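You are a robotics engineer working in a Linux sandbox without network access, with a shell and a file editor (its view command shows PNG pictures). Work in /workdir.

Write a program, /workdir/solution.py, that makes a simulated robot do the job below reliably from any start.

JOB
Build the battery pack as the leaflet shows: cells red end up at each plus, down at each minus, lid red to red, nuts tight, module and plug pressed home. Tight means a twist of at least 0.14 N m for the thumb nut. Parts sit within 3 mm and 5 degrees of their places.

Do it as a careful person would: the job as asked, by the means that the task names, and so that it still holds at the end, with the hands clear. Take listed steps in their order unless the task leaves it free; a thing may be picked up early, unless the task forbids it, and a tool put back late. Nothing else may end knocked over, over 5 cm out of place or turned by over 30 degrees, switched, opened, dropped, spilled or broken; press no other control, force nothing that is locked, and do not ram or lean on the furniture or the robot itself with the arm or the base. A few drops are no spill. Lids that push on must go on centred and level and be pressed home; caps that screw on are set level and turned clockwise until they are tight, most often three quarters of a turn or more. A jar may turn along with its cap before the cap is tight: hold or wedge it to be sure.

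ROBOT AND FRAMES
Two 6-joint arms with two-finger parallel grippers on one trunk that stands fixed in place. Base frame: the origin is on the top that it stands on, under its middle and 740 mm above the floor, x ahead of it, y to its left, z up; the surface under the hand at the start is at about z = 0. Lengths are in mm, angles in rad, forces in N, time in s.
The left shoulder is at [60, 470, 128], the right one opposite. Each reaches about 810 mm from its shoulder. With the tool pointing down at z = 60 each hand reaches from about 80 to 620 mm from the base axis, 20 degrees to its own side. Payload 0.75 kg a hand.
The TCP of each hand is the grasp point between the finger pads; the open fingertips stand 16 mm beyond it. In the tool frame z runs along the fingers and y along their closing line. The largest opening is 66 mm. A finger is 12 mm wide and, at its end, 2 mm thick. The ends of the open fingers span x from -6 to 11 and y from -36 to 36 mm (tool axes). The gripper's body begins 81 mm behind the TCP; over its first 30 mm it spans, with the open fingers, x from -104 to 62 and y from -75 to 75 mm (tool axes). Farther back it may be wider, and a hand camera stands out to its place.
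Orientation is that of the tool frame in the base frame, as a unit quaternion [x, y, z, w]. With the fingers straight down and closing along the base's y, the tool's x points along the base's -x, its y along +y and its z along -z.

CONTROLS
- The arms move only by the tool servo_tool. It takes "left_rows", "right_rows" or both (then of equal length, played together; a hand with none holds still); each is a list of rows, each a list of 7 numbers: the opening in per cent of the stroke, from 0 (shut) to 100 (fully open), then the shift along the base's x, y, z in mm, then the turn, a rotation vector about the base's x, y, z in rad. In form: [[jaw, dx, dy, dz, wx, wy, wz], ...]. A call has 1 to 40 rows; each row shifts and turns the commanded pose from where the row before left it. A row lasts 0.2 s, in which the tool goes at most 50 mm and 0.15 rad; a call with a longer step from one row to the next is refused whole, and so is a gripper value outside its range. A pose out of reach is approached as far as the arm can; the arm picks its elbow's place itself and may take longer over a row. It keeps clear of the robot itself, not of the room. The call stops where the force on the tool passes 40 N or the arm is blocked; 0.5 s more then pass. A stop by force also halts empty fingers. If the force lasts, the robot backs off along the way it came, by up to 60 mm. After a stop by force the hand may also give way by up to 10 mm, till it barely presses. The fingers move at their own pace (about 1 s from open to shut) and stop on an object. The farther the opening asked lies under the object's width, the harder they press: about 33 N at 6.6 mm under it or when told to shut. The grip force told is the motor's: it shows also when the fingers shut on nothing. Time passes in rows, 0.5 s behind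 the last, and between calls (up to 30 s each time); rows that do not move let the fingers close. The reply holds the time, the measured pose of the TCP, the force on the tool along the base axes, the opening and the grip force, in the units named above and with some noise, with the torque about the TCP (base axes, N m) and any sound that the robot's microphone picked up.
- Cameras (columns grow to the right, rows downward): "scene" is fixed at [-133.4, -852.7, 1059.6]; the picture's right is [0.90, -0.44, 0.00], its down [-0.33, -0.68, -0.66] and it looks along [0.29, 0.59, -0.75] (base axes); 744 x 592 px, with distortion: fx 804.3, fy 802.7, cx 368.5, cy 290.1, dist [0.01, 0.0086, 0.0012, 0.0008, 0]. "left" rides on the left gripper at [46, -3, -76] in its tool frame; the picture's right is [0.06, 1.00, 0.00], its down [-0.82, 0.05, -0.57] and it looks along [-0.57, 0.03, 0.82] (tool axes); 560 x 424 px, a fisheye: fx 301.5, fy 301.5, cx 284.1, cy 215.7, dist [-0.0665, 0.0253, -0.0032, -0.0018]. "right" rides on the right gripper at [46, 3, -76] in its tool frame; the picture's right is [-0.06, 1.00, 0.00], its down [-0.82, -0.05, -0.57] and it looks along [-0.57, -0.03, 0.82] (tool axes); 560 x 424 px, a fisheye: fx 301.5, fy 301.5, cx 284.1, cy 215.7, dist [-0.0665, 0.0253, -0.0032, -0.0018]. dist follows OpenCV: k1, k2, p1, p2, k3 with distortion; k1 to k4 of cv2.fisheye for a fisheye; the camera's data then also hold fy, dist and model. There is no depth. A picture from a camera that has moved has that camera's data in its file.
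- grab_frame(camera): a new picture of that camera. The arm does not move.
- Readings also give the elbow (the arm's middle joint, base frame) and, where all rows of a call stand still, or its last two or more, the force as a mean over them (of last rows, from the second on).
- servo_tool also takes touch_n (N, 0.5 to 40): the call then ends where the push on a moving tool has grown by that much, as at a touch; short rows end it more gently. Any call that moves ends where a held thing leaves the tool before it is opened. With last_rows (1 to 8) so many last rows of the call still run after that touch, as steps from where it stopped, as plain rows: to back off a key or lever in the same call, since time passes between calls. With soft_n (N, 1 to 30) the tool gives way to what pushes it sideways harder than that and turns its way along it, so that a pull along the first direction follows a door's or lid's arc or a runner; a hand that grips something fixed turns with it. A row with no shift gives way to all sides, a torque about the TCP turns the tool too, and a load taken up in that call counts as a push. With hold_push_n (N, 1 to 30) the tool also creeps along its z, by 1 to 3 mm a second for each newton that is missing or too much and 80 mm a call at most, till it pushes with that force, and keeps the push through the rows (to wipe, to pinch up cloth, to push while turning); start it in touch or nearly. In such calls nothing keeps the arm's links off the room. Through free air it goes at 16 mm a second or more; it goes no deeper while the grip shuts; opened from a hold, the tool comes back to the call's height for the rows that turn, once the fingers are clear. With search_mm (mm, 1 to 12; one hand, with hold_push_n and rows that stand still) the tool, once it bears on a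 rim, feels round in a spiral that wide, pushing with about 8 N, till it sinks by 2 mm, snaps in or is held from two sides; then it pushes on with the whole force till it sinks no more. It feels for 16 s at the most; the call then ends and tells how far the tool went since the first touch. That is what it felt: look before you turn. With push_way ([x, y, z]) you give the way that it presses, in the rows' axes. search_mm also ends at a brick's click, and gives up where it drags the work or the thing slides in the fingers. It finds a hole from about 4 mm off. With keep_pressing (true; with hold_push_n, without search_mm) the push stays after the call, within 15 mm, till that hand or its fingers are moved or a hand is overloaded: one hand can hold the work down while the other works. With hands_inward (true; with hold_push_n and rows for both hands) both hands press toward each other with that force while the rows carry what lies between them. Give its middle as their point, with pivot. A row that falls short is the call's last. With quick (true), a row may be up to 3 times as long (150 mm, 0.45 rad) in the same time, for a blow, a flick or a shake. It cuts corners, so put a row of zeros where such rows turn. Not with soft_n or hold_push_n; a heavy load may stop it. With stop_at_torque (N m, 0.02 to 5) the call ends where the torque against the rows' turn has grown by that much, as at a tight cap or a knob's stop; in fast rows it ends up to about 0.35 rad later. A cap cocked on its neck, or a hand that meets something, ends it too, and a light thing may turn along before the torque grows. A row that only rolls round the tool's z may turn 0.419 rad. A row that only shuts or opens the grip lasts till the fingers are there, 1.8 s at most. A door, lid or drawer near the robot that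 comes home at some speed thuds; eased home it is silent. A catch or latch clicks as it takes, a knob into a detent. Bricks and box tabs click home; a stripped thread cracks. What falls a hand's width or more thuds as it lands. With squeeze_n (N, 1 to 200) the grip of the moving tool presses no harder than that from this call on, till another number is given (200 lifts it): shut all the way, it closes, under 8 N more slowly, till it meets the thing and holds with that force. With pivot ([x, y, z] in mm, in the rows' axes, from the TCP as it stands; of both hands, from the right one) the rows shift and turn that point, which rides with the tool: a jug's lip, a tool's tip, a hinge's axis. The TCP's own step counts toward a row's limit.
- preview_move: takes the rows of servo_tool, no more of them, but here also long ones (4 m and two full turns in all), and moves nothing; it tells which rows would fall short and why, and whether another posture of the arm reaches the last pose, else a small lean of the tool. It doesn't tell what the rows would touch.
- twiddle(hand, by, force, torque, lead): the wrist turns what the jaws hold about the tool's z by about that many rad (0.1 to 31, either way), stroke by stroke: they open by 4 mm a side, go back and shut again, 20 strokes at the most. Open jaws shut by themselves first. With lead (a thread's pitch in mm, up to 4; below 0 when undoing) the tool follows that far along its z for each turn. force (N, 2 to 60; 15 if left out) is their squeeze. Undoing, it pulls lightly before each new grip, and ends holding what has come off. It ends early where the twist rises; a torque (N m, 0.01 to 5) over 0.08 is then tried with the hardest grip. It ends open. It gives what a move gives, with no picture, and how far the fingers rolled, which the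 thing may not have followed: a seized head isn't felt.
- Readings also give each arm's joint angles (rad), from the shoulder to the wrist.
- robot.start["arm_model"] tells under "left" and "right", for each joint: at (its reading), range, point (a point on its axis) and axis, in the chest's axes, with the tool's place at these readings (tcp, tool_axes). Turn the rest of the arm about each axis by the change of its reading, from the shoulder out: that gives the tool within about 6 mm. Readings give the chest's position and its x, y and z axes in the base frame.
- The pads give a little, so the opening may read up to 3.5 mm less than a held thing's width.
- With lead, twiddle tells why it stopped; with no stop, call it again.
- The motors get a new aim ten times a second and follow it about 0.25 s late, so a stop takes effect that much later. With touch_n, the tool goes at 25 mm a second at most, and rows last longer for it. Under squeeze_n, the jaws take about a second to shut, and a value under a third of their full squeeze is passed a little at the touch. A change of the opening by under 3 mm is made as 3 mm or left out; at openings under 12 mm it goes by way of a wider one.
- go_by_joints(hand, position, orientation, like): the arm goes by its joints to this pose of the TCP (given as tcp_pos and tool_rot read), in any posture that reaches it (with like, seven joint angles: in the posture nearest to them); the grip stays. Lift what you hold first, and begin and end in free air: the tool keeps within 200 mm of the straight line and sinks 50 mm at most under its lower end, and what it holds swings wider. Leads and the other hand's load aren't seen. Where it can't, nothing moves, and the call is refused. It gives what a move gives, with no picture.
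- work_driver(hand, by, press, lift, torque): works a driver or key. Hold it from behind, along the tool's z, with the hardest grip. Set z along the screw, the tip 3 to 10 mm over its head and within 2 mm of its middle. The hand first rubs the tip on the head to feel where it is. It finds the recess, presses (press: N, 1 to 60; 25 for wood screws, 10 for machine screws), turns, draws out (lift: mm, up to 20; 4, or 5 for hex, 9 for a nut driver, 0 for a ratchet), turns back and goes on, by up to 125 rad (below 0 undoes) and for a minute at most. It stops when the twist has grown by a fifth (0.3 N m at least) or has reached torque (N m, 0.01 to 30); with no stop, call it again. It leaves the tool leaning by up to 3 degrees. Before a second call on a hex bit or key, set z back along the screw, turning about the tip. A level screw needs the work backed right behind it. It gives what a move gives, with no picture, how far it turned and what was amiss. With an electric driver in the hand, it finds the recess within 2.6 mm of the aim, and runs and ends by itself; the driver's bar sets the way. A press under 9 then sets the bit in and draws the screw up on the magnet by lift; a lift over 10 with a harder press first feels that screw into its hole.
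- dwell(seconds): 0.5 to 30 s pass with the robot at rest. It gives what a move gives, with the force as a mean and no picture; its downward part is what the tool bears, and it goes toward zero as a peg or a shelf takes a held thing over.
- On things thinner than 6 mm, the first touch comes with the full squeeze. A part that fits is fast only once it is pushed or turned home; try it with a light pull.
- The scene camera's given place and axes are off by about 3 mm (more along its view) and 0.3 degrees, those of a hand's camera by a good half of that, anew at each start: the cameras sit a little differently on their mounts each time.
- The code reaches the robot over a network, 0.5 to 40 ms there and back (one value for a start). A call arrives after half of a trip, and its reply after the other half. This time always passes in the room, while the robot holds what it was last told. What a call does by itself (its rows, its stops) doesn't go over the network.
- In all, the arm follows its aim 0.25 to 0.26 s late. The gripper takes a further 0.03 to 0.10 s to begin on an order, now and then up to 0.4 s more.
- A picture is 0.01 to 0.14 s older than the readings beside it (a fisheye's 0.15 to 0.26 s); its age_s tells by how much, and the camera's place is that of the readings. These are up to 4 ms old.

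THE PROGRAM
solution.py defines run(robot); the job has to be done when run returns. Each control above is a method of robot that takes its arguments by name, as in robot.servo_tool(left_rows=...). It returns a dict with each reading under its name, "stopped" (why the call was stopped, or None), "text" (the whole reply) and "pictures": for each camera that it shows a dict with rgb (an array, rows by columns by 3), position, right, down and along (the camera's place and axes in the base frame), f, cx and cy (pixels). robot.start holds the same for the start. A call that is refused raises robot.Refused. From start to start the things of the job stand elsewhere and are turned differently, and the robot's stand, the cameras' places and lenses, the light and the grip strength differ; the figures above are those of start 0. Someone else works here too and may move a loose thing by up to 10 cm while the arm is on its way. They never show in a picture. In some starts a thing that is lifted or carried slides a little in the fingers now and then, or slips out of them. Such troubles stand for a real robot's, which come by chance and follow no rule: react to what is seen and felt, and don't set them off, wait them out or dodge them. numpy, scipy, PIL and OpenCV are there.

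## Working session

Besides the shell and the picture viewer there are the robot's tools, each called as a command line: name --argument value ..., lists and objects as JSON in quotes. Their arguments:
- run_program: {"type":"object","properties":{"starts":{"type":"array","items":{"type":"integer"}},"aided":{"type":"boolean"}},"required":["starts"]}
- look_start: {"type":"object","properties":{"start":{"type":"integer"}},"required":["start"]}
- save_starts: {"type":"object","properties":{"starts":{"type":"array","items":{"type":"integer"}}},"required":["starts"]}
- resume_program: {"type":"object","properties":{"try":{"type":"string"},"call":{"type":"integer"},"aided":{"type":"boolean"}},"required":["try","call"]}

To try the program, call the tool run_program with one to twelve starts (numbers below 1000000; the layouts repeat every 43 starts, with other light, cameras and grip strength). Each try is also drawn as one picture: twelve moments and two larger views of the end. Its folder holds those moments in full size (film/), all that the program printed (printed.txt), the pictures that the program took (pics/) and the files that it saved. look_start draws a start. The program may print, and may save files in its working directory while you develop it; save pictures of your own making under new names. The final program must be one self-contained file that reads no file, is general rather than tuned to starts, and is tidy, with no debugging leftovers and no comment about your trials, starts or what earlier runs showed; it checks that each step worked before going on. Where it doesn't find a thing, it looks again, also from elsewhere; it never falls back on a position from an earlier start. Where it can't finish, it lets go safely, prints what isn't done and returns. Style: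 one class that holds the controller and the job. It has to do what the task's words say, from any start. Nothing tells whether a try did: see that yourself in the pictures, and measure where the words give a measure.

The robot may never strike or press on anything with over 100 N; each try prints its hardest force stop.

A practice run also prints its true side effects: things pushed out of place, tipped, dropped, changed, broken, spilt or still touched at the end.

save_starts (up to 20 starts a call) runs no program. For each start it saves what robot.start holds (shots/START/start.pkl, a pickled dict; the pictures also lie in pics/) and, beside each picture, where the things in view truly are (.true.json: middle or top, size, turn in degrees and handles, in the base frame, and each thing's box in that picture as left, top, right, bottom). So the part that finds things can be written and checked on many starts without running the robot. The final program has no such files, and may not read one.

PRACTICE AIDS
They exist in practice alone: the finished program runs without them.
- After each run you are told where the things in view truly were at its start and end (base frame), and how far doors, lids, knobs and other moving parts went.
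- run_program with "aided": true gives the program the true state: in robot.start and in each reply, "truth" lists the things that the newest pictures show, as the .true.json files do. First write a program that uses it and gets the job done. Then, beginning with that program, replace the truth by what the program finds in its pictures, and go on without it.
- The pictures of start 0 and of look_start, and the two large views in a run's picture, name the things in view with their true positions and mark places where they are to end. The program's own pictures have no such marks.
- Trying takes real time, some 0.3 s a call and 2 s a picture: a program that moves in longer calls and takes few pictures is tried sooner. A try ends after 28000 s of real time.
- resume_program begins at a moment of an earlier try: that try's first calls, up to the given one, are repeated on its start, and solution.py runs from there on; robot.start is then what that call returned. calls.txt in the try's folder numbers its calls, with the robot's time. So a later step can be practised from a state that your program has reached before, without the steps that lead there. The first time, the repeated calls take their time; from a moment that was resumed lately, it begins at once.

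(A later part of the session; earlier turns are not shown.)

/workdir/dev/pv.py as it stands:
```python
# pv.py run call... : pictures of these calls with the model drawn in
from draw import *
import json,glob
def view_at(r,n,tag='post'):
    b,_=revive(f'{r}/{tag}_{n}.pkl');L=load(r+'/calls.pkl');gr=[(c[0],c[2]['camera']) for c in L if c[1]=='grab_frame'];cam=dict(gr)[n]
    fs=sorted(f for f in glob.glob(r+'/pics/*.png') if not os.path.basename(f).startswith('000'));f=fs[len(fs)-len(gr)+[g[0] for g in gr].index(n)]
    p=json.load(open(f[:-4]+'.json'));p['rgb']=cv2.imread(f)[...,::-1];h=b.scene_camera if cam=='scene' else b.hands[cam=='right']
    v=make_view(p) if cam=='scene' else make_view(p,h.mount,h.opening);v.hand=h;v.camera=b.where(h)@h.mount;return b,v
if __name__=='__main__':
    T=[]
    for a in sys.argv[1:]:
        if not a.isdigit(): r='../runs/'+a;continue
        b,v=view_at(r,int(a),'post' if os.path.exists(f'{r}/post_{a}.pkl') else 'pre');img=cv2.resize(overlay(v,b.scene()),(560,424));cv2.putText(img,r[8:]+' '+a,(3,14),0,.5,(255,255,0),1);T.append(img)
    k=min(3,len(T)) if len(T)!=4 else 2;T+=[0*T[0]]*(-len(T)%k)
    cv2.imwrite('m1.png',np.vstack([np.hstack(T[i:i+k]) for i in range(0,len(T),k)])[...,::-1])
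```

```bash
cd /workdir/dev; export OMP_NUM_THREADS=1; sed -n 200,330p src/30_vision.py; cat src/50_state.py; grep -n "spot l sp8\|seen sp8" ../runs/065_start193/log.txt | head -20; python pv.py 065_start193 187 195 212
```

```text
    offsets = np.arange(score.shape[1]) / 2 - reach - 2
    score[:, :2] = score[:, -2:] = 0
    score[:, 2:-2] *= (steep[:, 2:-2] >= steep[:, 1:-3]) & (steep[:, 2:-2] > steep[:, 3:-1])
    rows = np.arange(len(score))
    best = (score * np.exp(-0.5 * (offsets / (0.8 * reach)) ** 2)).argmax(1).clip(2, len(offsets) - 3)
    a, b, c = (steep[rows, best + k] for k in (-2, 0, 2))
    fine = (0.5 * (a - c) / np.minimum(a - 2 * b + c, -1e-3)).clip(-0.6, 0.6)
    return offsets[best] + fine, score[rows, best] * np.minimum(contrast[rows, best] / 60, 1)


def search_edges(view, edges, effect, random):
    """The mix of the given unit changes that brings most edges onto their like in the picture (cross-entropy)."""
    reach = int(np.clip(3 * np.percentile(length(effect), 70) + 2, 4, 45))
    score, size = edge_scores(view, edges, reach)[0], effect.shape[1]
    mean, root = np.zeros(size), 1.3 * np.eye(size)
    for blur in (reach / 3, reach / 5, reach / 8, reach / 12, 1.5, 1):
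        blurred = np.pad(cv2.GaussianBlur(score, (0, 1), max(blur, 1)), ((0, 0), (1, 1)))
        tries = mean + random.standard_normal((200 * size, size)) @ root.T
        columns = (2 * (tries @ effect.T + reach) + 1.5).astype(int).clip(0, blurred.shape[1] - 1)
        total = blurred[np.arange(len(score)), columns].sum(1) * np.exp(-0.01 * (tries ** 2).sum(1))
        best = tries[np.argsort(-total)[:10 * size]]
        mean, root = best.mean(0), np.linalg.cholesky(1.5 * np.atleast_2d(np.cov(best.T)) + 1e-4 * np.eye(size))
    return mean


def agreement(view, scene, number):
    """How well the picture's colours fit one part's visible surface, from 0 to 1, and that surface's pixels."""
    shape, where = scene[number]
    outline = project(view.lens, apply(inverse(view.camera) @ where, corners_of(shape))).clip(0, view.free.shape[::-1])
    low, high = outline.min(0), outline.max(0)
    step = max(1.0, np.sqrt(np.prod(high - low) / 1500))
    pixel = np.mgrid[low[0]:high[0]:step, low[1]:high[1]:step].reshape(2, -1).T
    pixel = pixel[usable(view, pixel)]
    _, colour, _, met = cast(scene, view.camera, rays(view.lens, pixel))
    own = (met == number) & (colour != ANY)
    if not own.any():
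        return 0.0, 0.0
    like = loose_likeness(features(sample(view.rgb, pixel[own][None])[0]), colour[own])
    return float(like.mean()), own.sum() * step ** 2


def measure_mount(view, mount, opening):
    """The camera's true place on the tool, from the outlines of the open fingers."""
    counts, spread, change = (30, 12, 30), np.array([1.5, 1.5, 3, 0.003, 0.003, 0.003]), np.zeros(6)
    line = np.concatenate([np.linspace(a, b, n) for (a, b), n in zip(FINGER_EDGES, counts)])
    tangent = np.repeat(unit(FINGER_EDGES[:, 1] - FINGER_EDGES[:, 0]), counts, 0)
    point = np.concatenate([on_finger(line, side, opening) for side in (1, -1)])
    inner = np.concatenate([on_finger(0 * line + [4, 5, 0], side, opening) for side in (1, -1)])
    tangent, rows = np.concatenate([tangent, tangent * [1, -1, 1]]), np.arange(len(point))
    for reach in (20, 14, 8, 5, 3, 3):
        to_camera = inverse(mount @ twist(change))
        seen = apply(to_camera, point)
        pixel, normal = project(view.lens, seen), unit(normals(view.lens, seen, tangent @ to_camera[:3, :3].T))
        normal *= np.sign(((pixel - project(view.lens, apply(to_camera, inner))) * normal).sum(1))[:, None]
        offsets = np.arange(-2 * reach - 4, 2 * reach + 5) / 2
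        grey = sample(view.rgb, pixel[:, None] + offsets[:, None] * normal[:, None]).mean(2)
        steep = (grey[:, 2:] ** 2 - grey[:, :-2] ** 2) / 128
        best = ((grey[:, 6:-2] + 8) / (grey[:, 2:-6] + 8)).argmax(1) + 3
        for _ in range(2):
            best = (best + np.argmax([steep[rows, best + k] for k in (-1, 0, 1)], 0) - 1).clip(2, steep.shape[1] - 3)
        a, b, c = (steep[rows, best + k] for k in (-2, 0, 2))
        found = offsets[best + 1] + (0.5 * (a - c) / np.minimum(a - 2 * b + c, -1e-3)).clip(-0.6, 0.6)
        shift = 100 * ((project(view.lens, seen + 0.01 * np.eye(3)[:, None]) - pixel) * normal).sum(2).T
        slope, step = -np.hstack([shift, np.cross(seen, shift)]), np.zeros(6)
        for scale in (reach / 2, reach / 4, reach / 6):
            weighted = slope.T * (np.clip(b / 25, 0, 1) / (1 + ((found - slope @ step) / scale) ** 2))
            step = np.linalg.solve(weighted @ slope + np.diag(spread ** -2), weighted @ found - change / spread ** 2)
        change += step
    return mount @ twist(change)


# ---------------------------------------------------------------- the controller and the job

KINDS = ["cradle", "stand", *["cell"] * 6, "spacer", "lid", "nut", "nut", "module", "plug"]
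# Spread of an arm's errors: joint offsets, shift and turn of its foot, and what is left at the tool in any posture.
ARM_SPREAD = np.array([0.02, 0.008, 0.008, 0.05, 0.025, 0.03, 4, 4, 3, 0.007, 0.007, 0.003,
                       0.5, 0.5, 0.5, 0.004, 0.004, 0.002])
CAMERA_SPREAD = np.array([3, 3, 6, 0.006, 0.006, 0.006])
# The angles after which a nut holds on its stud, and up to which it runs free.
FIRST_TURN, RUN_DOWN = 0.7, 34.0
# The twists (N m, beyond the wrist's own friction) at which a nut is snug, tight and amply tight.
SNUG, TIGHT, AMPLE = 0.09, 0.15, 0.2
# The offsets at which a part that catches on its seat is tried again.
ASIDE = [(0, 0), (-1.3, 0), (1.3, 0), (-2.6, 0), (0, 1.3), (0, -1.3), (2.6, 0), (-3.9, 0)]
# The seconds after which the job is given up.
TIME_LIMIT = 4500


def make_part(kind, slot):
    """What is known of a part; slot is its share of the filter's state.

    It lies at the pose local in its parent (a part, a hand or the table), in a seat or not. A rough place needs a
    nearer look. While the part is lost, local is None, hint tells where to look and ghost keeps its last place clear.
    """
    return Record(kind=kind, shape=SHAPES[kind], slot=slot, parent=None, local=None, seat=None, rough=True,
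                  match=None, hint=None, ghost=[], dropped=False, tried=[], turned=0.0)


def make_hand(start, name, slot):
    """What is known of an arm and its camera; slot is its share of the filter's state.

    The joints trail their command by their droop, a bias, and their play against the way that they last went.
    """
    picture, opening = start["pictures"][name], start[name + "_grip_width"]
    tool = pose(start[name + "_tcp_pos"], Rotation.from_quat(start[name + "_tool_rot"]).as_matrix())
    joints, given = solve_joints(pose(-SHOULDERS[name]) @ tool), inverse(tool) @ camera_pose(picture)
    view = make_view(picture, given, opening)
    return Record(name=name, shoulder=SHOULDERS[name], slot=slot, error=np.zeros(18), given_mount=given,
                  mount=measure_mount(view, given, opening), sight=Record(lens=view.lens, free=view.free),
                  joints=joints, command=joints, bias=np.zeros(6), play=PLAY, way=np.zeros(6), barred=np.zeros((0, 6)),
                  angles=start[name + "_joint angles"], force=0 * Z, torque=0 * Z, opening=opening, jaw=100.0,
                  held=None, leg=None, match=0.0)


def make_steps(cradle, lid):
    """The leaflet's steps in their order: a kind of part goes into a seat, or the nut in a seat is tightened."""
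    def step(name, kind, parent, local, entry, hover):
        return Record(name=name, kind=kind, seat=make_seat(parent, local, entry, hover), tight=None)

    def tightening(name, nut):
        return Record(name=name, kind="nut", seat=nut.seat, tight=False)

    first, second = (step(f"set on thumb nut {i + 1}", "nut", cradle, pose((x, 0, 90.3)), 1.0, 32)
                     for i, x in enumerate(STUDS))
    return [*[step(f"put a cell into socket {i + 1}", "cell", cradle,
                   pose((SOCKETS[i], 0, CELL_IN_CRADLE)) @ spin(X, np.pi * i), 12.7, 75) for i in (0, 2, 4, 1, 3, 5)],
            step("put on the spacer", "spacer", cradle, pose(POST_TOP * Z), 28.3, 55),
            step("put on the lid", "lid", cradle, pose((CELL_IN_CRADLE + CELL_HALF) * Z), 15.5, 45),
            first, tightening("tighten thumb nut 1", first), second, tightening("tighten thumb nut 2", second),
            step("press in the module", "module", lid, pose((MODULE_X, 0, 11.2)), 7.8, 38),
            step("press in the plug", "plug", lid, pose((PLUG_X, 0, 11.2)), 7.8, 38)]


class Setback(Exception):
    """A step did not go as meant; the job takes stock and tries again."""


class NoWay(Setback):
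    """An arm has no clear way to a pose."""


class Impasse(Exception):
    """The job can't be finished."""


class PackBuilder:
    """The controller and the job."""

    def __init__(self, robot):
        self.robot, self.random = robot, np.random.default_rng(0)
        self.hands = [make_hand(robot.start, name, slice(18 * i, 18 * i + 18)) for i, name in enumerate(SHOULDERS)]
        self.scene_camera = Record(name="scene", slot=slice(36, 42), parent=None, mount=np.eye(4),
                                   given=camera_pose(robot.start["pictures"]["scene"]))
        self.parts = [make_part(kind, slice(42 + 6 * i, 48 + 6 * i)) for i, kind in enumerate(KINDS)]
        self.cradle, self.stand, self.lid = (self.parts[KINDS.index(kind)] for kind in ("cradle", "stand", "lid"))
        self.covariance = np.zeros((42 + 6 * len(KINDS),) * 2)
        self.fixtures, self.steps = list(TRUNK), make_steps(self.cradle, self.lid)
        self.snaps, self.setbacks, self.clock = 0, 0, 0.0
        self.forget_errors()

    # ------------------------------------------------------------ where things are

    def forget_errors(self):
        """Takes the arms and the scene camera to be where the robot says, within their spread."""
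        self.scene_camera.local = self.scene_camera.given
        for hand in self.hands:
            hand.error = np.zeros(18)
        self.covariance[:42] = self.covariance[:, :42] = 0
        self.covariance[:42, :42] = np.diag(np.r_[ARM_SPREAD, ARM_SPREAD, CAMERA_SPREAD] ** 2)

    def lineage(self, part):
        """A part and the parts that bear it, from the lowest up."""
        return [*self.lineage(part.parent), part] if part in self.parts else []

    def known(self, kind=None):
        return [part for part in self.parts
                if kind in (None, part.kind) and all(link.local is not None for link in self.lineage(part))]

    @staticmethod
    def foot(hand):
        return pose(hand.shoulder, np.eye(3)) @ twist(hand.error[6:12])

    def tool_at(self, hand, joints):
        """Where the tool truly is at these readings of the joints."""
        return self.foot(hand) @ chain(joints + hand.error[:6])[-1] @ twist(hand.error[12:])

    def joints_for(self, hand, tools, least_bend=0.0):
        tools = inverse(self.foot(hand)) @ tools @ inverse(twist(hand.error[12:]))
        return solve_joints(tools, least_bend) - hand.error[:6]

    def where(self, thing):
        if thing in self.hands:
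            return self.tool_at(thing, thing.joints)
        return np.eye(4) if thing is None else self.where(thing.parent) @ thing.local

    def motion(self, thing):
        """How each entry of the filter's state shifts and turns a hand or a part, in the base frame."""
        if thing is None:
            return np.zeros((6, len(self.covariance)))
        if thing in self.hands:
            result, foot = self.motion(None), self.foot(thing)
            axes = [adjoint(foot @ frame)[:, 3:] @ axis for frame, axis in zip(chain(thing.joints), JOINT_AXES)]
            result[:, thing.slot] = np.column_stack([*axes, adjoint(foot), adjoint(self.where(thing))])
        else:
            result = self.motion(thing.parent)
            result[:, thing.slot] = adjoint(self.where(thing))
        return result

    def link(self, hand, part):
        """How each entry of the state moves a part against a hand's camera, in the part's frame."""
        return adjoint(inverse(self.where(part))) @ (self.motion(part) - self.motion(hand))

    def loosen(self, part, shift, yaw, rise=0.0, tilt=0.0):
        """Allows that a part has moved by about so much: along the table, about the upright, up, and out of level."""
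        axes = np.kron(np.eye(2), self.where(part)[:3, :3])
        spread = axes.T @ np.diag([shift, shift, rise, tilt, tilt, yaw]) ** 2 @ axes
        if part.kind in ("cell", "nut"):
            spread[5] = spread[:, 5] = 0
        self.covariance[part.slot, part.slot] += spread

    def assign(self, part, parent, where, spread, seat=None):
        """Takes a part to be at this pose, on or in the parent (the table is None), whatever was known before."""
        part.local, part.parent, part.seat, part.ghost = inverse(self.where(parent)) @ where, parent, seat, []
        self.covariance[part.slot] = self.covariance[:, part.slot] = 0
        self.loosen(part, *spread)

    def correct(self, change):
        for hand in self.hands:
            hand.error = hand.error + change[hand.slot]
        for thing in (self.scene_camera, *self.known()):
            thing.local = thing.local @ twist(change[thing.slot])

    def snapshot(self):
        things = (*self.hands, *self.parts, self.scene_camera)
        return self.covariance.copy(), [(thing, dict(vars(thing))) for thing in things]

    def restore(self, snapshot):
        self.covariance = snapshot[0].copy()
        for thing, fields in snapshot[1]:
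            vars(thing).update(fields)

    def set_joints(self, hand, joints):
        """Takes new readings; what is left of the arm's error fades as its posture changes."""
        keep, rest = np.exp(-length(joints - hand.joints) / 0.7), slice(hand.slot.start + 12, hand.slot.stop)
        self.covariance[rest] *= keep
        self.covariance[:, rest] *= keep
        self.covariance[rest, rest] += np.diag((1 - keep ** 2) * ARM_SPREAD[12:] ** 2)
        hand.error[12:] *= keep
        hand.joints = joints

    def scene(self, ignore=()):
        return [(part.shape, self.where(part)) for part in self.known() if part not in ignore] + self.fixtures

    # ------------------------------------------------------------ looking

    def picture(self, hand):
        picture = self.robot.grab_frame(camera=hand.name)["pictures"][hand.name]
        if hand is self.scene_camera:
            view = make_view(picture)
        else:
            self.set_joints(hand, solve_joints(pose(-hand.shoulder) @ camera_pose(picture) @ inverse(hand.given_mount)))
            view = make_view(picture, hand.mount, hand.opening)
        view.hand, view.camera = hand, self.where(hand) @ hand.mount
        return view

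    def look(self, hand):
        view = self.picture(hand)
        for part in self.known():
            self.loosen(part, 0.05, 0.0005)
        self.refine(view)
        return view

    def edges_in(self, view, parts):
        scene, known = self.scene(), self.known()
        edges = {part: visible_edges(view, scene, known.index(part)) for part in parts}
        return {part: found for part, found in edges.items() if len(found.point) >= 8}

    def refine(self, view):
        """Fits arm and parts to a picture, and notes for each part what share of its edges was found there."""
        def change_by(step):
            change[:] += step
            self.correct(step)
            view.camera = self.where(view.hand) @ view.hand.mount

        change, (values, vectors) = np.zeros(len(self.covariance)), np.linalg.eigh(self.covariance)
        change_by(0 * change)
        for part in self.parts:
            part.match = None
        parts = [part for part in self.known() if in_range(view, self.where(part)[:3, 3])]
        root = vectors * np.sqrt(values.clip(0))
        edges = self.edges_in(view, parts)
        for group in [parts, *[[part] for part in parts]]:
            for scale in (1.0, 0.3):
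                step, rest = self.search(view, {part: edges[part] for part in group if part in edges}, scale * root)
                if step is None:
                    break
                change_by(step)
                edges = {part: found for part, found in edges.items() if part not in group}
                edges.update(self.edges_in(view, group))
                searched = rest / scale
            if group is parts and (step is not None or scale < 1):
                root = searched
        covariance = self.covariance
        for reach in (4, 2, 2):
            step, covariance = self.settle(view, edges, change, reach)
            change_by(step)
            if reach == 4:
                edges = self.edges_in(view, parts)
            else:
                edges = {part: found for part, found in edges.items() if part.match > 0.25}
        self.covariance = (covariance + covariance.T) / 2

    def search(self, view, edges, root):
        """A wide search along the changes that move these edges most; gives the change and the spread that is left."""
        if not edges:
            return None, root
        for part, found in edges.items():
            place_edges(view, found, self.where(part))
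        effect = np.concatenate([found.slope @ self.link(view.hand, part) for part, found in edges.items()]) @ root
        few = slice(None, None, 1 + len(effect) // 400)
        ways, sizes, mixes = np.linalg.svd(effect[few], full_matrices=False)
        count = min(6, (sizes > 0.7 * np.sqrt(len(ways))).sum())
        if not count:
            return None, root
        joined = Record(**{name: np.concatenate([getattr(found, name) for found in edges.values()])[few]
                           for name in ("pixel", "normal", "colours")})
        basis = root @ mixes[:count].T
        mix = search_edges(view, joined, ways[:, :count] * sizes[:count], self.random)
        return basis @ mix, root - basis @ mixes[:count]

    def settle(self, view, edges, change, reach):
        """One robust update of the filter from the edges nearest to where they are expected."""
        measures = [(part, place_edges(view, found, self.where(part)).slope, self.link(view.hand, part),
                     *nearest_edges(view, found, reach)) for part, found in edges.items()]
        step, size = np.zeros(len(change)), len(change)
        for scale in (reach / 2, reach / 3, reach / 4):
            information, pull = np.zeros((size, size)), np.zeros(size)
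            for part, slope, link, offset, weight in measures:
                miss, distance = offset - slope @ (link @ step), length(self.where(part)[:3, 3] - view.camera[:3, 3])
                part.match = np.mean((abs(miss) < max(1, 0.45 * view.lens.f[0] / distance)) & (weight > 0.1))
                weighted, flaw = slope.T * (2 * weight / (1 + (miss / scale) ** 2)), 0.05 + 0.0008 * distance
                flaws = np.repeat([flaw, flaw / part.shape.radius], 3) ** 2
                weighted = link.T @ np.linalg.solve(np.eye(6) + weighted @ slope * flaws, weighted)
                information, pull = information + weighted @ slope @ link, pull + weighted @ offset
            covariance = np.linalg.solve(np.eye(size) + self.covariance @ information, self.covariance)
            step = covariance @ (pull + information @ change) - change
        return step, covariance

    def seen(self, view, part):
        """Whether a fitted picture shows a part where it is thought to be; None if too little of it is in sight."""
        fit, area = agreement(view, self.scene(), self.known().index(part))
        size = part.shape.radius * view.lens.f[0] / length(self.where(part)[:3, 3] - view.camera[:3, 3])
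        if part.match is None or area < 200:
            return None
        if part.match > 0.25 and fit > 0.33:
            return True
        return False if area > 0.06 * size ** 2 and (fit < 0.5 or part.parent is None) else None
250:187   seen sp8 0.02 0.03 2894 NOT None
251:187   spot l sp8 False 0.65
255:189   seen sp8 0.10 0.07 1407 NOT None
260:191   seen sp8 0.03 0.05 893 NOT None
261:191   spot l sp8 False 0.65
265:193   seen sp8 0.08 0.07 1407 NOT None
270:195   seen sp8 0.01 0.03 2728 NOT None
271:195   spot l sp8 False 0.76
275:197   seen sp8 0.05 0.07 1404 NOT None
280:199   seen sp8 0.00 0.03 2706 NOT None
281:199   spot l sp8 False 0.72
285:201   seen sp8 0.09 0.07 1404 NOT None
290:203   seen sp8 0.00 0.03 898 NOT None
291:203   spot l sp8 False 0.68
295:205   seen sp8 0.09 0.07 1404 NOT None
300:207   seen sp8 0.00 0.03 1913 NOT None
306:212   seen sp8 0.67 0.29 8043 NOT None
308:212   seen sp8 0.75 0.29 8095 NOT None
310:212   seen sp8 0.00 0.00 0 hidden None
311:212   spot l sp8 False 0.64
```

```bash
cd /workdir/dev; cat src/35_detect.py src/65_find.py
```

```text
# ---------------------------------------------------------------- finding parts by their colours

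WORK_LOW, WORK_HIGH = np.array([[-100, -600], [640, 600]])
FAMILIES = [[STEEL, WHITE, GREY], [BLACK, DARK, PIT], [YELLOW, BRASS],
            [TABLE], [RED], [GREEN], [TEAL], [ORANGE], [BLUE]]
LEAFLET = make_shape([box(ANY, span(430), (-3, 100), (0, 303))])
LEAFLET_LEAN = spin(X, -0.47)


def on_table(place):
    return pose((*place[:2], 0), turn(place[2] * Z))


def in_work_area(points):
    return ((points[..., :2] > WORK_LOW) & (points[..., :2] < WORK_HIGH)).all(-1)


def grouped(groups, weights):
    """A pattern: groups of points, each of one colour."""
    sizes = [len(points) for _, points in groups]
    return Record(point=np.concatenate([points for _, points in groups]), weight=np.divide(weights, sum(weights)),
                  colour=np.repeat([colour for colour, _ in groups], sizes),
                  mean=np.repeat(np.eye(len(sizes)) / sizes, sizes, 0))


def make_pattern(scene, eye, margin):
    """What an eye sees of a thing that stands at the origin, and of the table just round it."""
    shape, where = scene[0]
    ahead, radius, size = apply(where, shape.middle) - eye, shape.radius + margin + 6, 100
    across = unit(np.cross(ahead, (1, 0.618, 0)))
    grid = np.linspace(-radius, radius, size)
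    way = unit(ahead + grid[:, None, None] * across + grid[:, None] * unit(np.cross(ahead, across))).reshape(-1, 3)
    distance, colour, _, number = cast(scene, pose(eye), way)
    hit, step = number >= 0, grid[1] - grid[0]
    height = np.median(eye[2] + way[hit, 2] * distance[hit]) / 2
    points = eye + way * np.where(hit, distance, (height - eye[2]) / way[:, 2].clip(None, -0.01))[:, None]
    out = step * cv2.distanceTransform((~hit).astype(np.uint8).reshape(size, size), cv2.DIST_L2, 5).ravel()
    groups, weights = [], []
    for own in np.setdiff1d(colour[hit], ANY):
        inside = np.flatnonzero(cv2.erode((colour == own).astype(np.uint8).reshape(size, size), np.ones((2, 2))))
        if len(inside) > (0.2 if own in (BLACK, DARK, PIT) else 0.02) * hit.sum():
            few = np.linspace(0, len(inside) - 1, 10 + int(len(inside) ** 0.5)).astype(int)
            groups.append((own, points[inside[few]]))
            weights.append(len(inside) ** 0.35)
    ring = np.flatnonzero((out > margin) & (out < margin + max(2, step)))
    return grouped([*groups, (TABLE, points[ring[::1 + len(ring) // 70]])], [*weights, 0.6 * sum(weights)])


def pattern_scores(view, maps, pattern, places):
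    """For each place (x, y and turn), how well all the pattern's colours are met, from 0 to 1."""
    flat = (pattern.point[:, 0] + 1j * pattern.point[:, 1]) * np.exp(1j * places[:, 2:])
    points = np.stack([flat.real + places[:, :1], flat.imag + places[:, 1:2], flat.real * 0 + pattern.point[:, 2]], -1)
    like = maps[(pattern.colour, *pixels_of(view, points))]
    return (np.exp(np.log(like @ pattern.mean + 0.1) @ pattern.weight) - 0.1) * in_work_area(places)


def climb(view, maps, pattern, places, spreads, random):
    """Improves each of these places by random steps of falling size."""
    radius = length(pattern.point[:, :2]).mean()
    for spread in spreads:
        steps = random.standard_normal((len(places), 40 + 300 // len(places), 3))
        steps[:, 0] = 0
        tries = places[:, None] + spread * steps * [1, 1, 0.7 / radius]
        scores = pattern_scores(view, maps, pattern, tries.reshape(-1, 3)).reshape(len(places), -1)
        places = tries[np.arange(len(places)), scores.argmax(1)]
    return places, scores.max(1)


def distinct(places, scores, apart, count):
    """The best places, leaving out those that lie near a better one."""
    kept, places = [], places[np.argsort(-scores)]
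    while len(places) and len(kept) < count:
        kept.append(places[0])
        places = places[length(places[:, :2] - places[0, :2]) > apart]
    return np.array(kept)


def seed_places(view, maps, pattern, random):
    """Random places at which a point of a pattern meets a pixel of its colour."""
    seeds, eye = [np.zeros((1, 3))], view.camera[:3, 3]
    for colour in np.setdiff1d(pattern.colour, TABLE):
        pixels, own = np.argwhere(maps[colour] > 0.5)[:, ::-1], pattern.point[pattern.colour == colour]
        if len(pixels) > 5:
            way = rays(view.lens, random.choice(pixels, 6000)) @ view.camera[:3, :3].T
            point, yaw = random.choice(own, 6000), random.uniform(-np.pi, np.pi, 6000)
            met = eye + way * ((point[:, 2] - eye[2]) / way[:, 2].clip(None, -0.01))[:, None]
            flat = (point[:, 0] + 1j * point[:, 1]) * np.exp(1j * yaw)
            seeds.append(np.c_[met[:, 0] - flat.real, met[:, 1] - flat.imag, yaw][in_work_area(met)][:1000])
    return np.concatenate(seeds)


def colour_maps(view, scene):
    """How like each colour every pixel is; where fingers or known things are, no colour counts for or against."""
    if view.maps is None:
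        feature = features(view.rgb)
        view.maps = np.array([likeness(feature, colour) for colour in range(ANY)])
        best = view.maps.max(0)
        for family in FAMILIES:
            view.maps[family] = np.minimum(3 * view.maps[family], 1) * (view.maps[family].max(0) / best) ** 4
    height, width = view.free.shape
    pixel = np.moveaxis(np.mgrid[1:height:3, 1:width:3][::-1], 0, -1)
    taken = cast(scene, view.camera, rays(view.lens, pixel.reshape(-1, 2)))[3].reshape(pixel.shape[:2]) >= 0
    taken = cv2.resize(cv2.dilate(taken.astype(np.uint8), np.ones((3, 3))), (width, height)) > 0
    maps = np.where(view.free & ~taken, view.maps, np.float32(0.1))
    maps[TABLE][taken | ~view.free] = 0.6
    return maps


def pixels_of(view, points):
    """Rows and columns at which points of the base frame are seen; points out of sight fall on the border."""
    x, y = np.moveaxis(project(view.lens, apply(inverse(view.camera), points)).round().astype(int), -1, 0)
    return y.clip(0, view.free.shape[0] - 1), x.clip(0, view.free.shape[1] - 1)


def detect(view, maps, scene, random):
    """The best score and place of a thing that is given as it stands at the origin."""
    def improved(place, spreads):
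        eye = apply(inverse(on_table(place)), view.camera[:3, 3])
        seen = make_pattern(scene, eye, 0.8 + 1.5 * length(eye) / view.lens.f[0])
        (place,), (score,) = climb(view, maps, seen, place[None], spreads, random)
        return score, place

    pattern, radius = make_pattern(scene, 3000 * Z, 10), scene[0][0].radius
    places = seed_places(view, maps, pattern, random)
    places = distinct(places, pattern_scores(view, maps, pattern, places), radius / 4, 30)
    places, scores = climb(view, maps, pattern, places, radius / np.array([4, 6, 10, 16]), random)
    if scores.max() < 0.2:
        return 0.0, places[0]
    good = scores > 0.7 * scores.max()
    found = [improved(place + [0, 0, turned], radius / np.array([3, 5, 10]))
             for place in distinct(places[good], scores[good], radius, 3) for turned in np.arange(8) * np.pi / 4]
    for count, spreads in ((5, (4, 3, 2)), (3, (2, 1, 0.5))):
        found = [improved(place, spreads) for _, place in sorted(found, key=lambda pair: -pair[0])[:count]]
    return max(found, key=lambda pair: pair[0])


def detect_leaflet(view, maps, random):
    """The leaflet stands ahead and faces the robot; its white margins and the table round its foot give its place."""
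    def line(start, end, lean=LEAFLET_LEAN):
        return apply(lean, np.linspace(start, end, 16))

    pattern = grouped([(WHITE, line((-205, 0, 5), (205, 0, 5))), (TABLE, line((-215, -6, 0), (215, -6, 0), np.eye(4))),
                       (WHITE, np.concatenate([line((x, 0, 5), (x, 0, 250)) for x in (-205, 205)])),
                       (TABLE, np.concatenate([line((x, 0, 0), (x, 0, 70)) for x in (-217, 217)])),
                       (WHITE, np.concatenate([line((-195, 0, z), (195, 0, z)) for z in (30, 80, 130, 200)])),
                       (TABLE, line((-215, -30, 0), (215, -30, 0), np.eye(4)))], [1, 1, 1, 1, 2, 1])
    maps = np.maximum(maps, 0.5 * maps[[BLACK, DARK, PIT]].max(0))
    places = random.uniform((250, -350, -1.95), (560, 350, -1.2), (40000, 3))
    scores = np.concatenate([pattern_scores(view, maps, pattern, some) for some in np.split(places, 20)])
    places, scores = climb(view, maps, pattern, distinct(places, scores, 15, 30), (20, 14, 10, 7, 5, 3, 2), random)
    scores *= abs(places[:, 2] + np.pi / 2) < 0.45
    return scores.max(), places[scores.argmax()]


def without_arms(view, other):
    """Fills in what the dark arms hide in a fixed camera's picture from another one."""
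    dark = [cv2.blur(colour_maps(some, [])[[BLACK, DARK, PIT]].max(0), (9, 9)) for some in (view, other)]
    view.rgb, view.maps = np.where((dark[0] > dark[1] + 0.3)[..., None], other.rgb, view.rgb), None
    return view


def cell_in_stand(hole, red_up):
    return pose((*hole, CELL_IN_STAND)) @ spin(X, 0 if red_up else np.pi)


def read_stand(view, scene, stand, holes, random):
    """The poses in the stand of the cells that are plainly seen in these holes."""
    maps = np.concatenate([colour_maps(view, []), [0.5 * view.free]])
    options = {hole: [[], [cell_in_stand(hole, True)], [cell_in_stand(hole, False)]] for hole in holes}
    chosen, sure = {hole: options[hole][2] for hole in holes}, {}
    for hole in holes * 2:
        points = np.r_[random.uniform((-6, -6, 26), (6, 6, 33), (150, 3)), random.uniform(-6, (6, 6, 26), (80, 3))]
        points = apply(stand, points + (*hole, CELL_IN_STAND))
        way, scores = unit(apply(inverse(view.camera), points)), []
        for chosen[hole] in options[hole]:
            cells = [(SHAPES["cell"], stand @ local) for some in chosen.values() for local in some]
            scores.append(maps[(cast(scene + cells, view.camera, way)[1], *pixels_of(view, points))].mean())
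        _, second, best = np.argsort(scores)
        chosen[hole], sure[hole] = options[hole][best], scores[best] > max(0.6, scores[second] + 0.12)
    return [local for hole in holes if sure[hole] for local in chosen[hole]]

    # ------------------------------------------------------------ finding the parts

    def lose(self, part):
        """Forgets where a part is; what is built on the cradle stays with it."""
        if part is self.stand:
            for cell in self.known("cell"):
                if cell.parent is part:
                    self.lose(cell)
        if part.parent not in self.hands:
            part.ghost = [(other.shape, self.where(other)) for other in self.known() if part in self.lineage(other)]
        part.dropped |= part.parent not in (None, self.stand) or part.seat is not None
        part.hint, part.local, part.parent, part.seat = self.where(part)[:3, 3], None, None, None

    def spot(self, view, part):
        """Seeks a part that stands on the table by its colours, and corrects the filter with the sighting."""
        load = [other for other in self.parts if part in self.lineage(other)[:-1]]
        riders = [(other.shape, reduce(np.matmul, [link.local for link in self.lineage(other)[1:]])) for other in load]
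        if part is self.stand and not load:
            riders = [(SHAPES["cell"], cell_in_stand(hole, False)) for hole in STAND_HOLES]
        maps, found = colour_maps(view, self.scene([part, *load])), []
        for rest in rests_of(part):
            score, place = detect(view, maps, [(part.shape, rest), *riders], self.random)
            found.append((score, on_table(place) @ rest))
        score, seen = max(found, key=lambda pair: pair[0])
        if score < (0.68 if riders else 0.8):
            part.hint = seen[:3, 3] if score > 0.6 else part.hint
            return False
        if part.local is None:
            likely = [(value, where) for value, where in found if value > score - 0.2]
            if len(likely) > 1:
                seen = max(likely, key=lambda pair: pair[0] + 2 * self.try_out(view, part, pair[1]))[1]
            self.assign(part, None, seen, (50, 0.5, 0.05, 0.001))
            part.rough = True
        where = self.where(part)
        ray = where[:3, 3] - view.camera[:3, 3]
        across, blur = np.linalg.svd([ray])[2][1:], 0.7 + 1.5 * length(ray) / view.lens.f[0]
        slope = block_diag(across @ where[:3, :3], where[2, :3]) @ self.link(view.hand, part)
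        miss = np.r_[across @ (seen - where)[:3, 3], np.arctan(np.tan(untwist(seen @ inverse(where))[5]))]
        spread = slope @ self.covariance @ slope.T + np.diag([blur, blur, 1.5 * blur / part.shape.radius]) ** 2
        if miss @ np.linalg.solve(spread, miss) > 30:
            return False
        gain = np.linalg.solve(spread, slope @ self.covariance).T
        self.correct(gain @ miss)
        self.covariance = self.covariance - gain @ spread @ gain.T
        view.camera = self.where(view.hand) @ view.hand.mount
        return True

    def try_out(self, view, part, where):
        """The share of a lost part's edges that a picture would show if the part lay on the table like this."""
        before = self.snapshot()
        self.assign(part, None, where, (1.5, 0.2, 0.05, 0.001))
        self.refine(view)
        match = part.match or 0.0
        self.restore(before)
        view.camera = self.where(view.hand) @ view.hand.mount
        return match

    def discover(self, view):
        """Seeks in a picture the parts whose places aren't known."""
        absent = []
        for part in self.parts:
            if part.kind == "cell" and part.local is None and self.stand.local is not None and "cell" not in absent:
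                self.count_cells(view)
            if part.local is None and part.kind not in absent:
                if not self.find_in_seat(view, part) and not self.spot(view, part):
                    absent.append(part.kind)
        self.refine(view)

    def find_in_seat(self, view, part):
        """Whether a lost part is plainly seen in the seat that is to be filled next; if so it is taken to be there."""
        seat, before = next((step.seat for step in self.undone()[:1] if step.kind == part.kind), None), self.snapshot()
        if part.hint is None or seat is None or seat.parent not in self.known():
            return False
        self.assign(part, seat.parent, self.where(seat.parent) @ seat.local, (0.8, 0.01, 2, 0.02), seat)
        self.refine(view)
        fit, _ = agreement(view, self.scene(), self.known().index(part))
        if self.seen(view, part) and part.match > 0.5 and fit > 0.6:
            return True
        self.restore(before)
        view.camera = self.where(view.hand) @ view.hand.mount
        return False

    def count_cells(self, view):
        filled = [cell.local[:2, 3] for cell in self.known("cell") if cell.parent is self.stand]
        holes = [hole for hole in STAND_HOLES if all(length(place - hole) > 10 for place in filled)]
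        missing = [part for part in self.parts if part.kind == "cell" and part.local is None]
        stand = self.where(self.stand)
        missing.sort(key=lambda cell: cell.dropped)
        for cell, local in zip(missing, read_stand(view, self.scene(), stand, holes, self.random)):
            self.assign(cell, self.stand, stand @ local, (0.4, 0, 0.2, 0.01))

    def overview(self):
        for hand in self.hands:
            self.park(hand)
        return self.picture(self.scene_camera)

    def view_of(self, points, hands=None, leans=(0, 0.35, -0.35, 0.7), distances=(150, 200)):
        """A picture from a hand that is brought where it sees these points best."""
        tools = np.array([pose(points.mean(0)) @ spin(Z, yaw) @ spin(Y, np.pi + lean) @ pose(-distance * Z)
                          for yaw in np.arange(16) * np.pi / 8 for lean in leans for distance in distances])
        options = []
        for hand in hands or self.hands:
            shown = usable(hand.sight, project(hand.sight.lens, np.array([apply(inverse(tool @ hand.mount), points)
                                                                          for tool in tools])))
            costs = (length(self.joints_for(hand, tools) - hand.joints) / 3 + 8 * (1 + tools[:, 2, 2])
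                     - 6 * shown.mean(1) + 5 * bool(hand.held) + self.random.random(len(tools)) / 2)
            good = self.room(hand, tools) > 35
            options += [(cost, hand, tool) for cost, tool in zip(costs[good], tools[good])]
        for _, hand, tool in sorted(options, key=lambda option: option[0])[:6]:
            try:
                if not hand.held and hand.jaw < 100:
                    self.set_jaw(hand, STROKE)
                self.travel(hand, tool)
                return self.picture(hand)
            except NoWay:
                continue
        return None

    def outline(self, part):
        return apply(self.where(part), corners_of(part.shape))

    def find_missing(self):
        """Looks from ever more places, first where most of the table is still unexplained, till all parts are found."""
        grid = np.moveaxis(np.mgrid[-60:580:15, -540:541:15, 5:6], 0, -1)[:, :, 0]
        unseen = np.zeros(grid.shape[:2])

        def near(point, reach):
            return np.exp(-(length(grid - point * (X + Y)) / reach) ** 2)

        for attempt in range(24):
            missing = [part for part in self.parts if part.local is None]
            if not missing:
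                return
            if attempt % 12 == 0:
                unseen = (near(250 * X, 450) + 0.2) * (gaps_to(self.fixtures, grid) > 5)
                view = self.overview()
                for part in missing:
                    part.dropped |= attempt > 0
            else:
                worth = unseen * (1 + sum(30 * near(part.hint, 90) for part in missing if part.hint is not None))
                target = grid.reshape(-1, 3)[cv2.GaussianBlur(worth, (0, 0), 2).argmax()]
                unseen *= 1 - 0.9 * near(target, 90)
                view = self.view_of(target + 60 * np.array([X, -X, Y, -Y, 0 * X]))
                if view is None:
                    continue
                self.refine(view)
            self.discover(view)
            bare = cv2.erode(colour_maps(view, self.scene())[TABLE] * view.free, np.ones((5, 5)))
            unseen *= 1 - 0.95 * bare[pixels_of(view, grid)] * in_range(view, grid)
        raise Impasse("can't find the " + ", ".join(part.kind for part in self.parts if part.local is None))

    def take_stock(self):
        """Clears the view, finds the leaflet and the parts, and calibrates the arms."""
        for hand in self.hands:
            self.get_in_step(hand)
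            self.drive(hand, [np.r_[hand.joints[0], PARKED[1:5], hand.joints[5]], PARKED])
        overview = without_arms(self.overview(), make_view(self.robot.start["pictures"]["scene"]))
        self.find_leaflet(overview)
        self.discover(overview)
        self.calibrate()
        self.find_leaflet(overview)

    def start_afresh(self):
        """Where setbacks pile up, something may be misjudged: all places and the arms' errors are found anew."""
        self.withdraw()
        for part in self.known():
            if part.parent is None and part.local is not None:
                self.lose(part)
        self.forget_errors()
        self.setbacks = 0
        self.discover(self.overview())
        self.calibrate()

    def calibrate(self):
        """Lets each arm look at the nearest large part; not at the spacer, which looks alike from hole to hole."""
        for hand in self.hands:
            large = [part for part in self.known() if part in (self.cradle, self.stand, self.lid) and not part.parent]
            for part in sorted(large, key=lambda part: length(self.where(part)[:3, 3] - hand.shoulder - 200 * X)):
                view = self.view_of(self.outline(part), [hand])
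                if view and self.spot(view, part):
                    self.refine(view)
                    self.discover(view)
                    part.rough = False
                    break

    def find_leaflet(self, overview):
        overview.camera = self.where(self.scene_camera)
        score, place = detect_leaflet(overview, colour_maps(overview, TRUNK), self.random)
        if score > 0.6:
            self.fixtures = [*TRUNK, (LEAFLET, on_table(place) @ LEAFLET_LEAN)]

    def inspect(self, part):
        """Finds a part anew, in a near picture that shows all of it; a dropped nut is looked at from its side."""
        aslant = part.dropped and part.kind == "nut" and self.view_of(self.outline(part), None, (-0.5, -0.7), (70, 90))
        view, moved = aslant or self.view_of(self.outline(part)), False
        if view:
            self.lose(part)
            self.refine(view)
            self.discover(view)
            moved = not part.dropped and (part.local is None or length(self.where(part)[:3, 3] - part.hint) > 25)
        part.rough, part.dropped = moved, moved or part.dropped

    def follow(self, view, part):
        """Whether a part that isn't seen where it was has only been shifted a little along the table."""
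        before = self.snapshot()
        self.loosen(part, 4, 0.06)
        self.refine(view)
        if self.seen(view, part) and part.match > 0.55:
            return True
        self.restore(before)
        view.camera = self.where(view.hand) @ view.hand.mount
        return False

    def confirm(self, view, part):
        """Makes sure that a part and what bears it are where they are thought to be."""
        for link in self.lineage(part):
            if self.seen(view, link) is False and (link.parent or not self.follow(view, link)):
                self.lose(link)
                link.dropped = True
                self.discover(view)
                raise Setback(f"the {link.kind} is not where it was")
```

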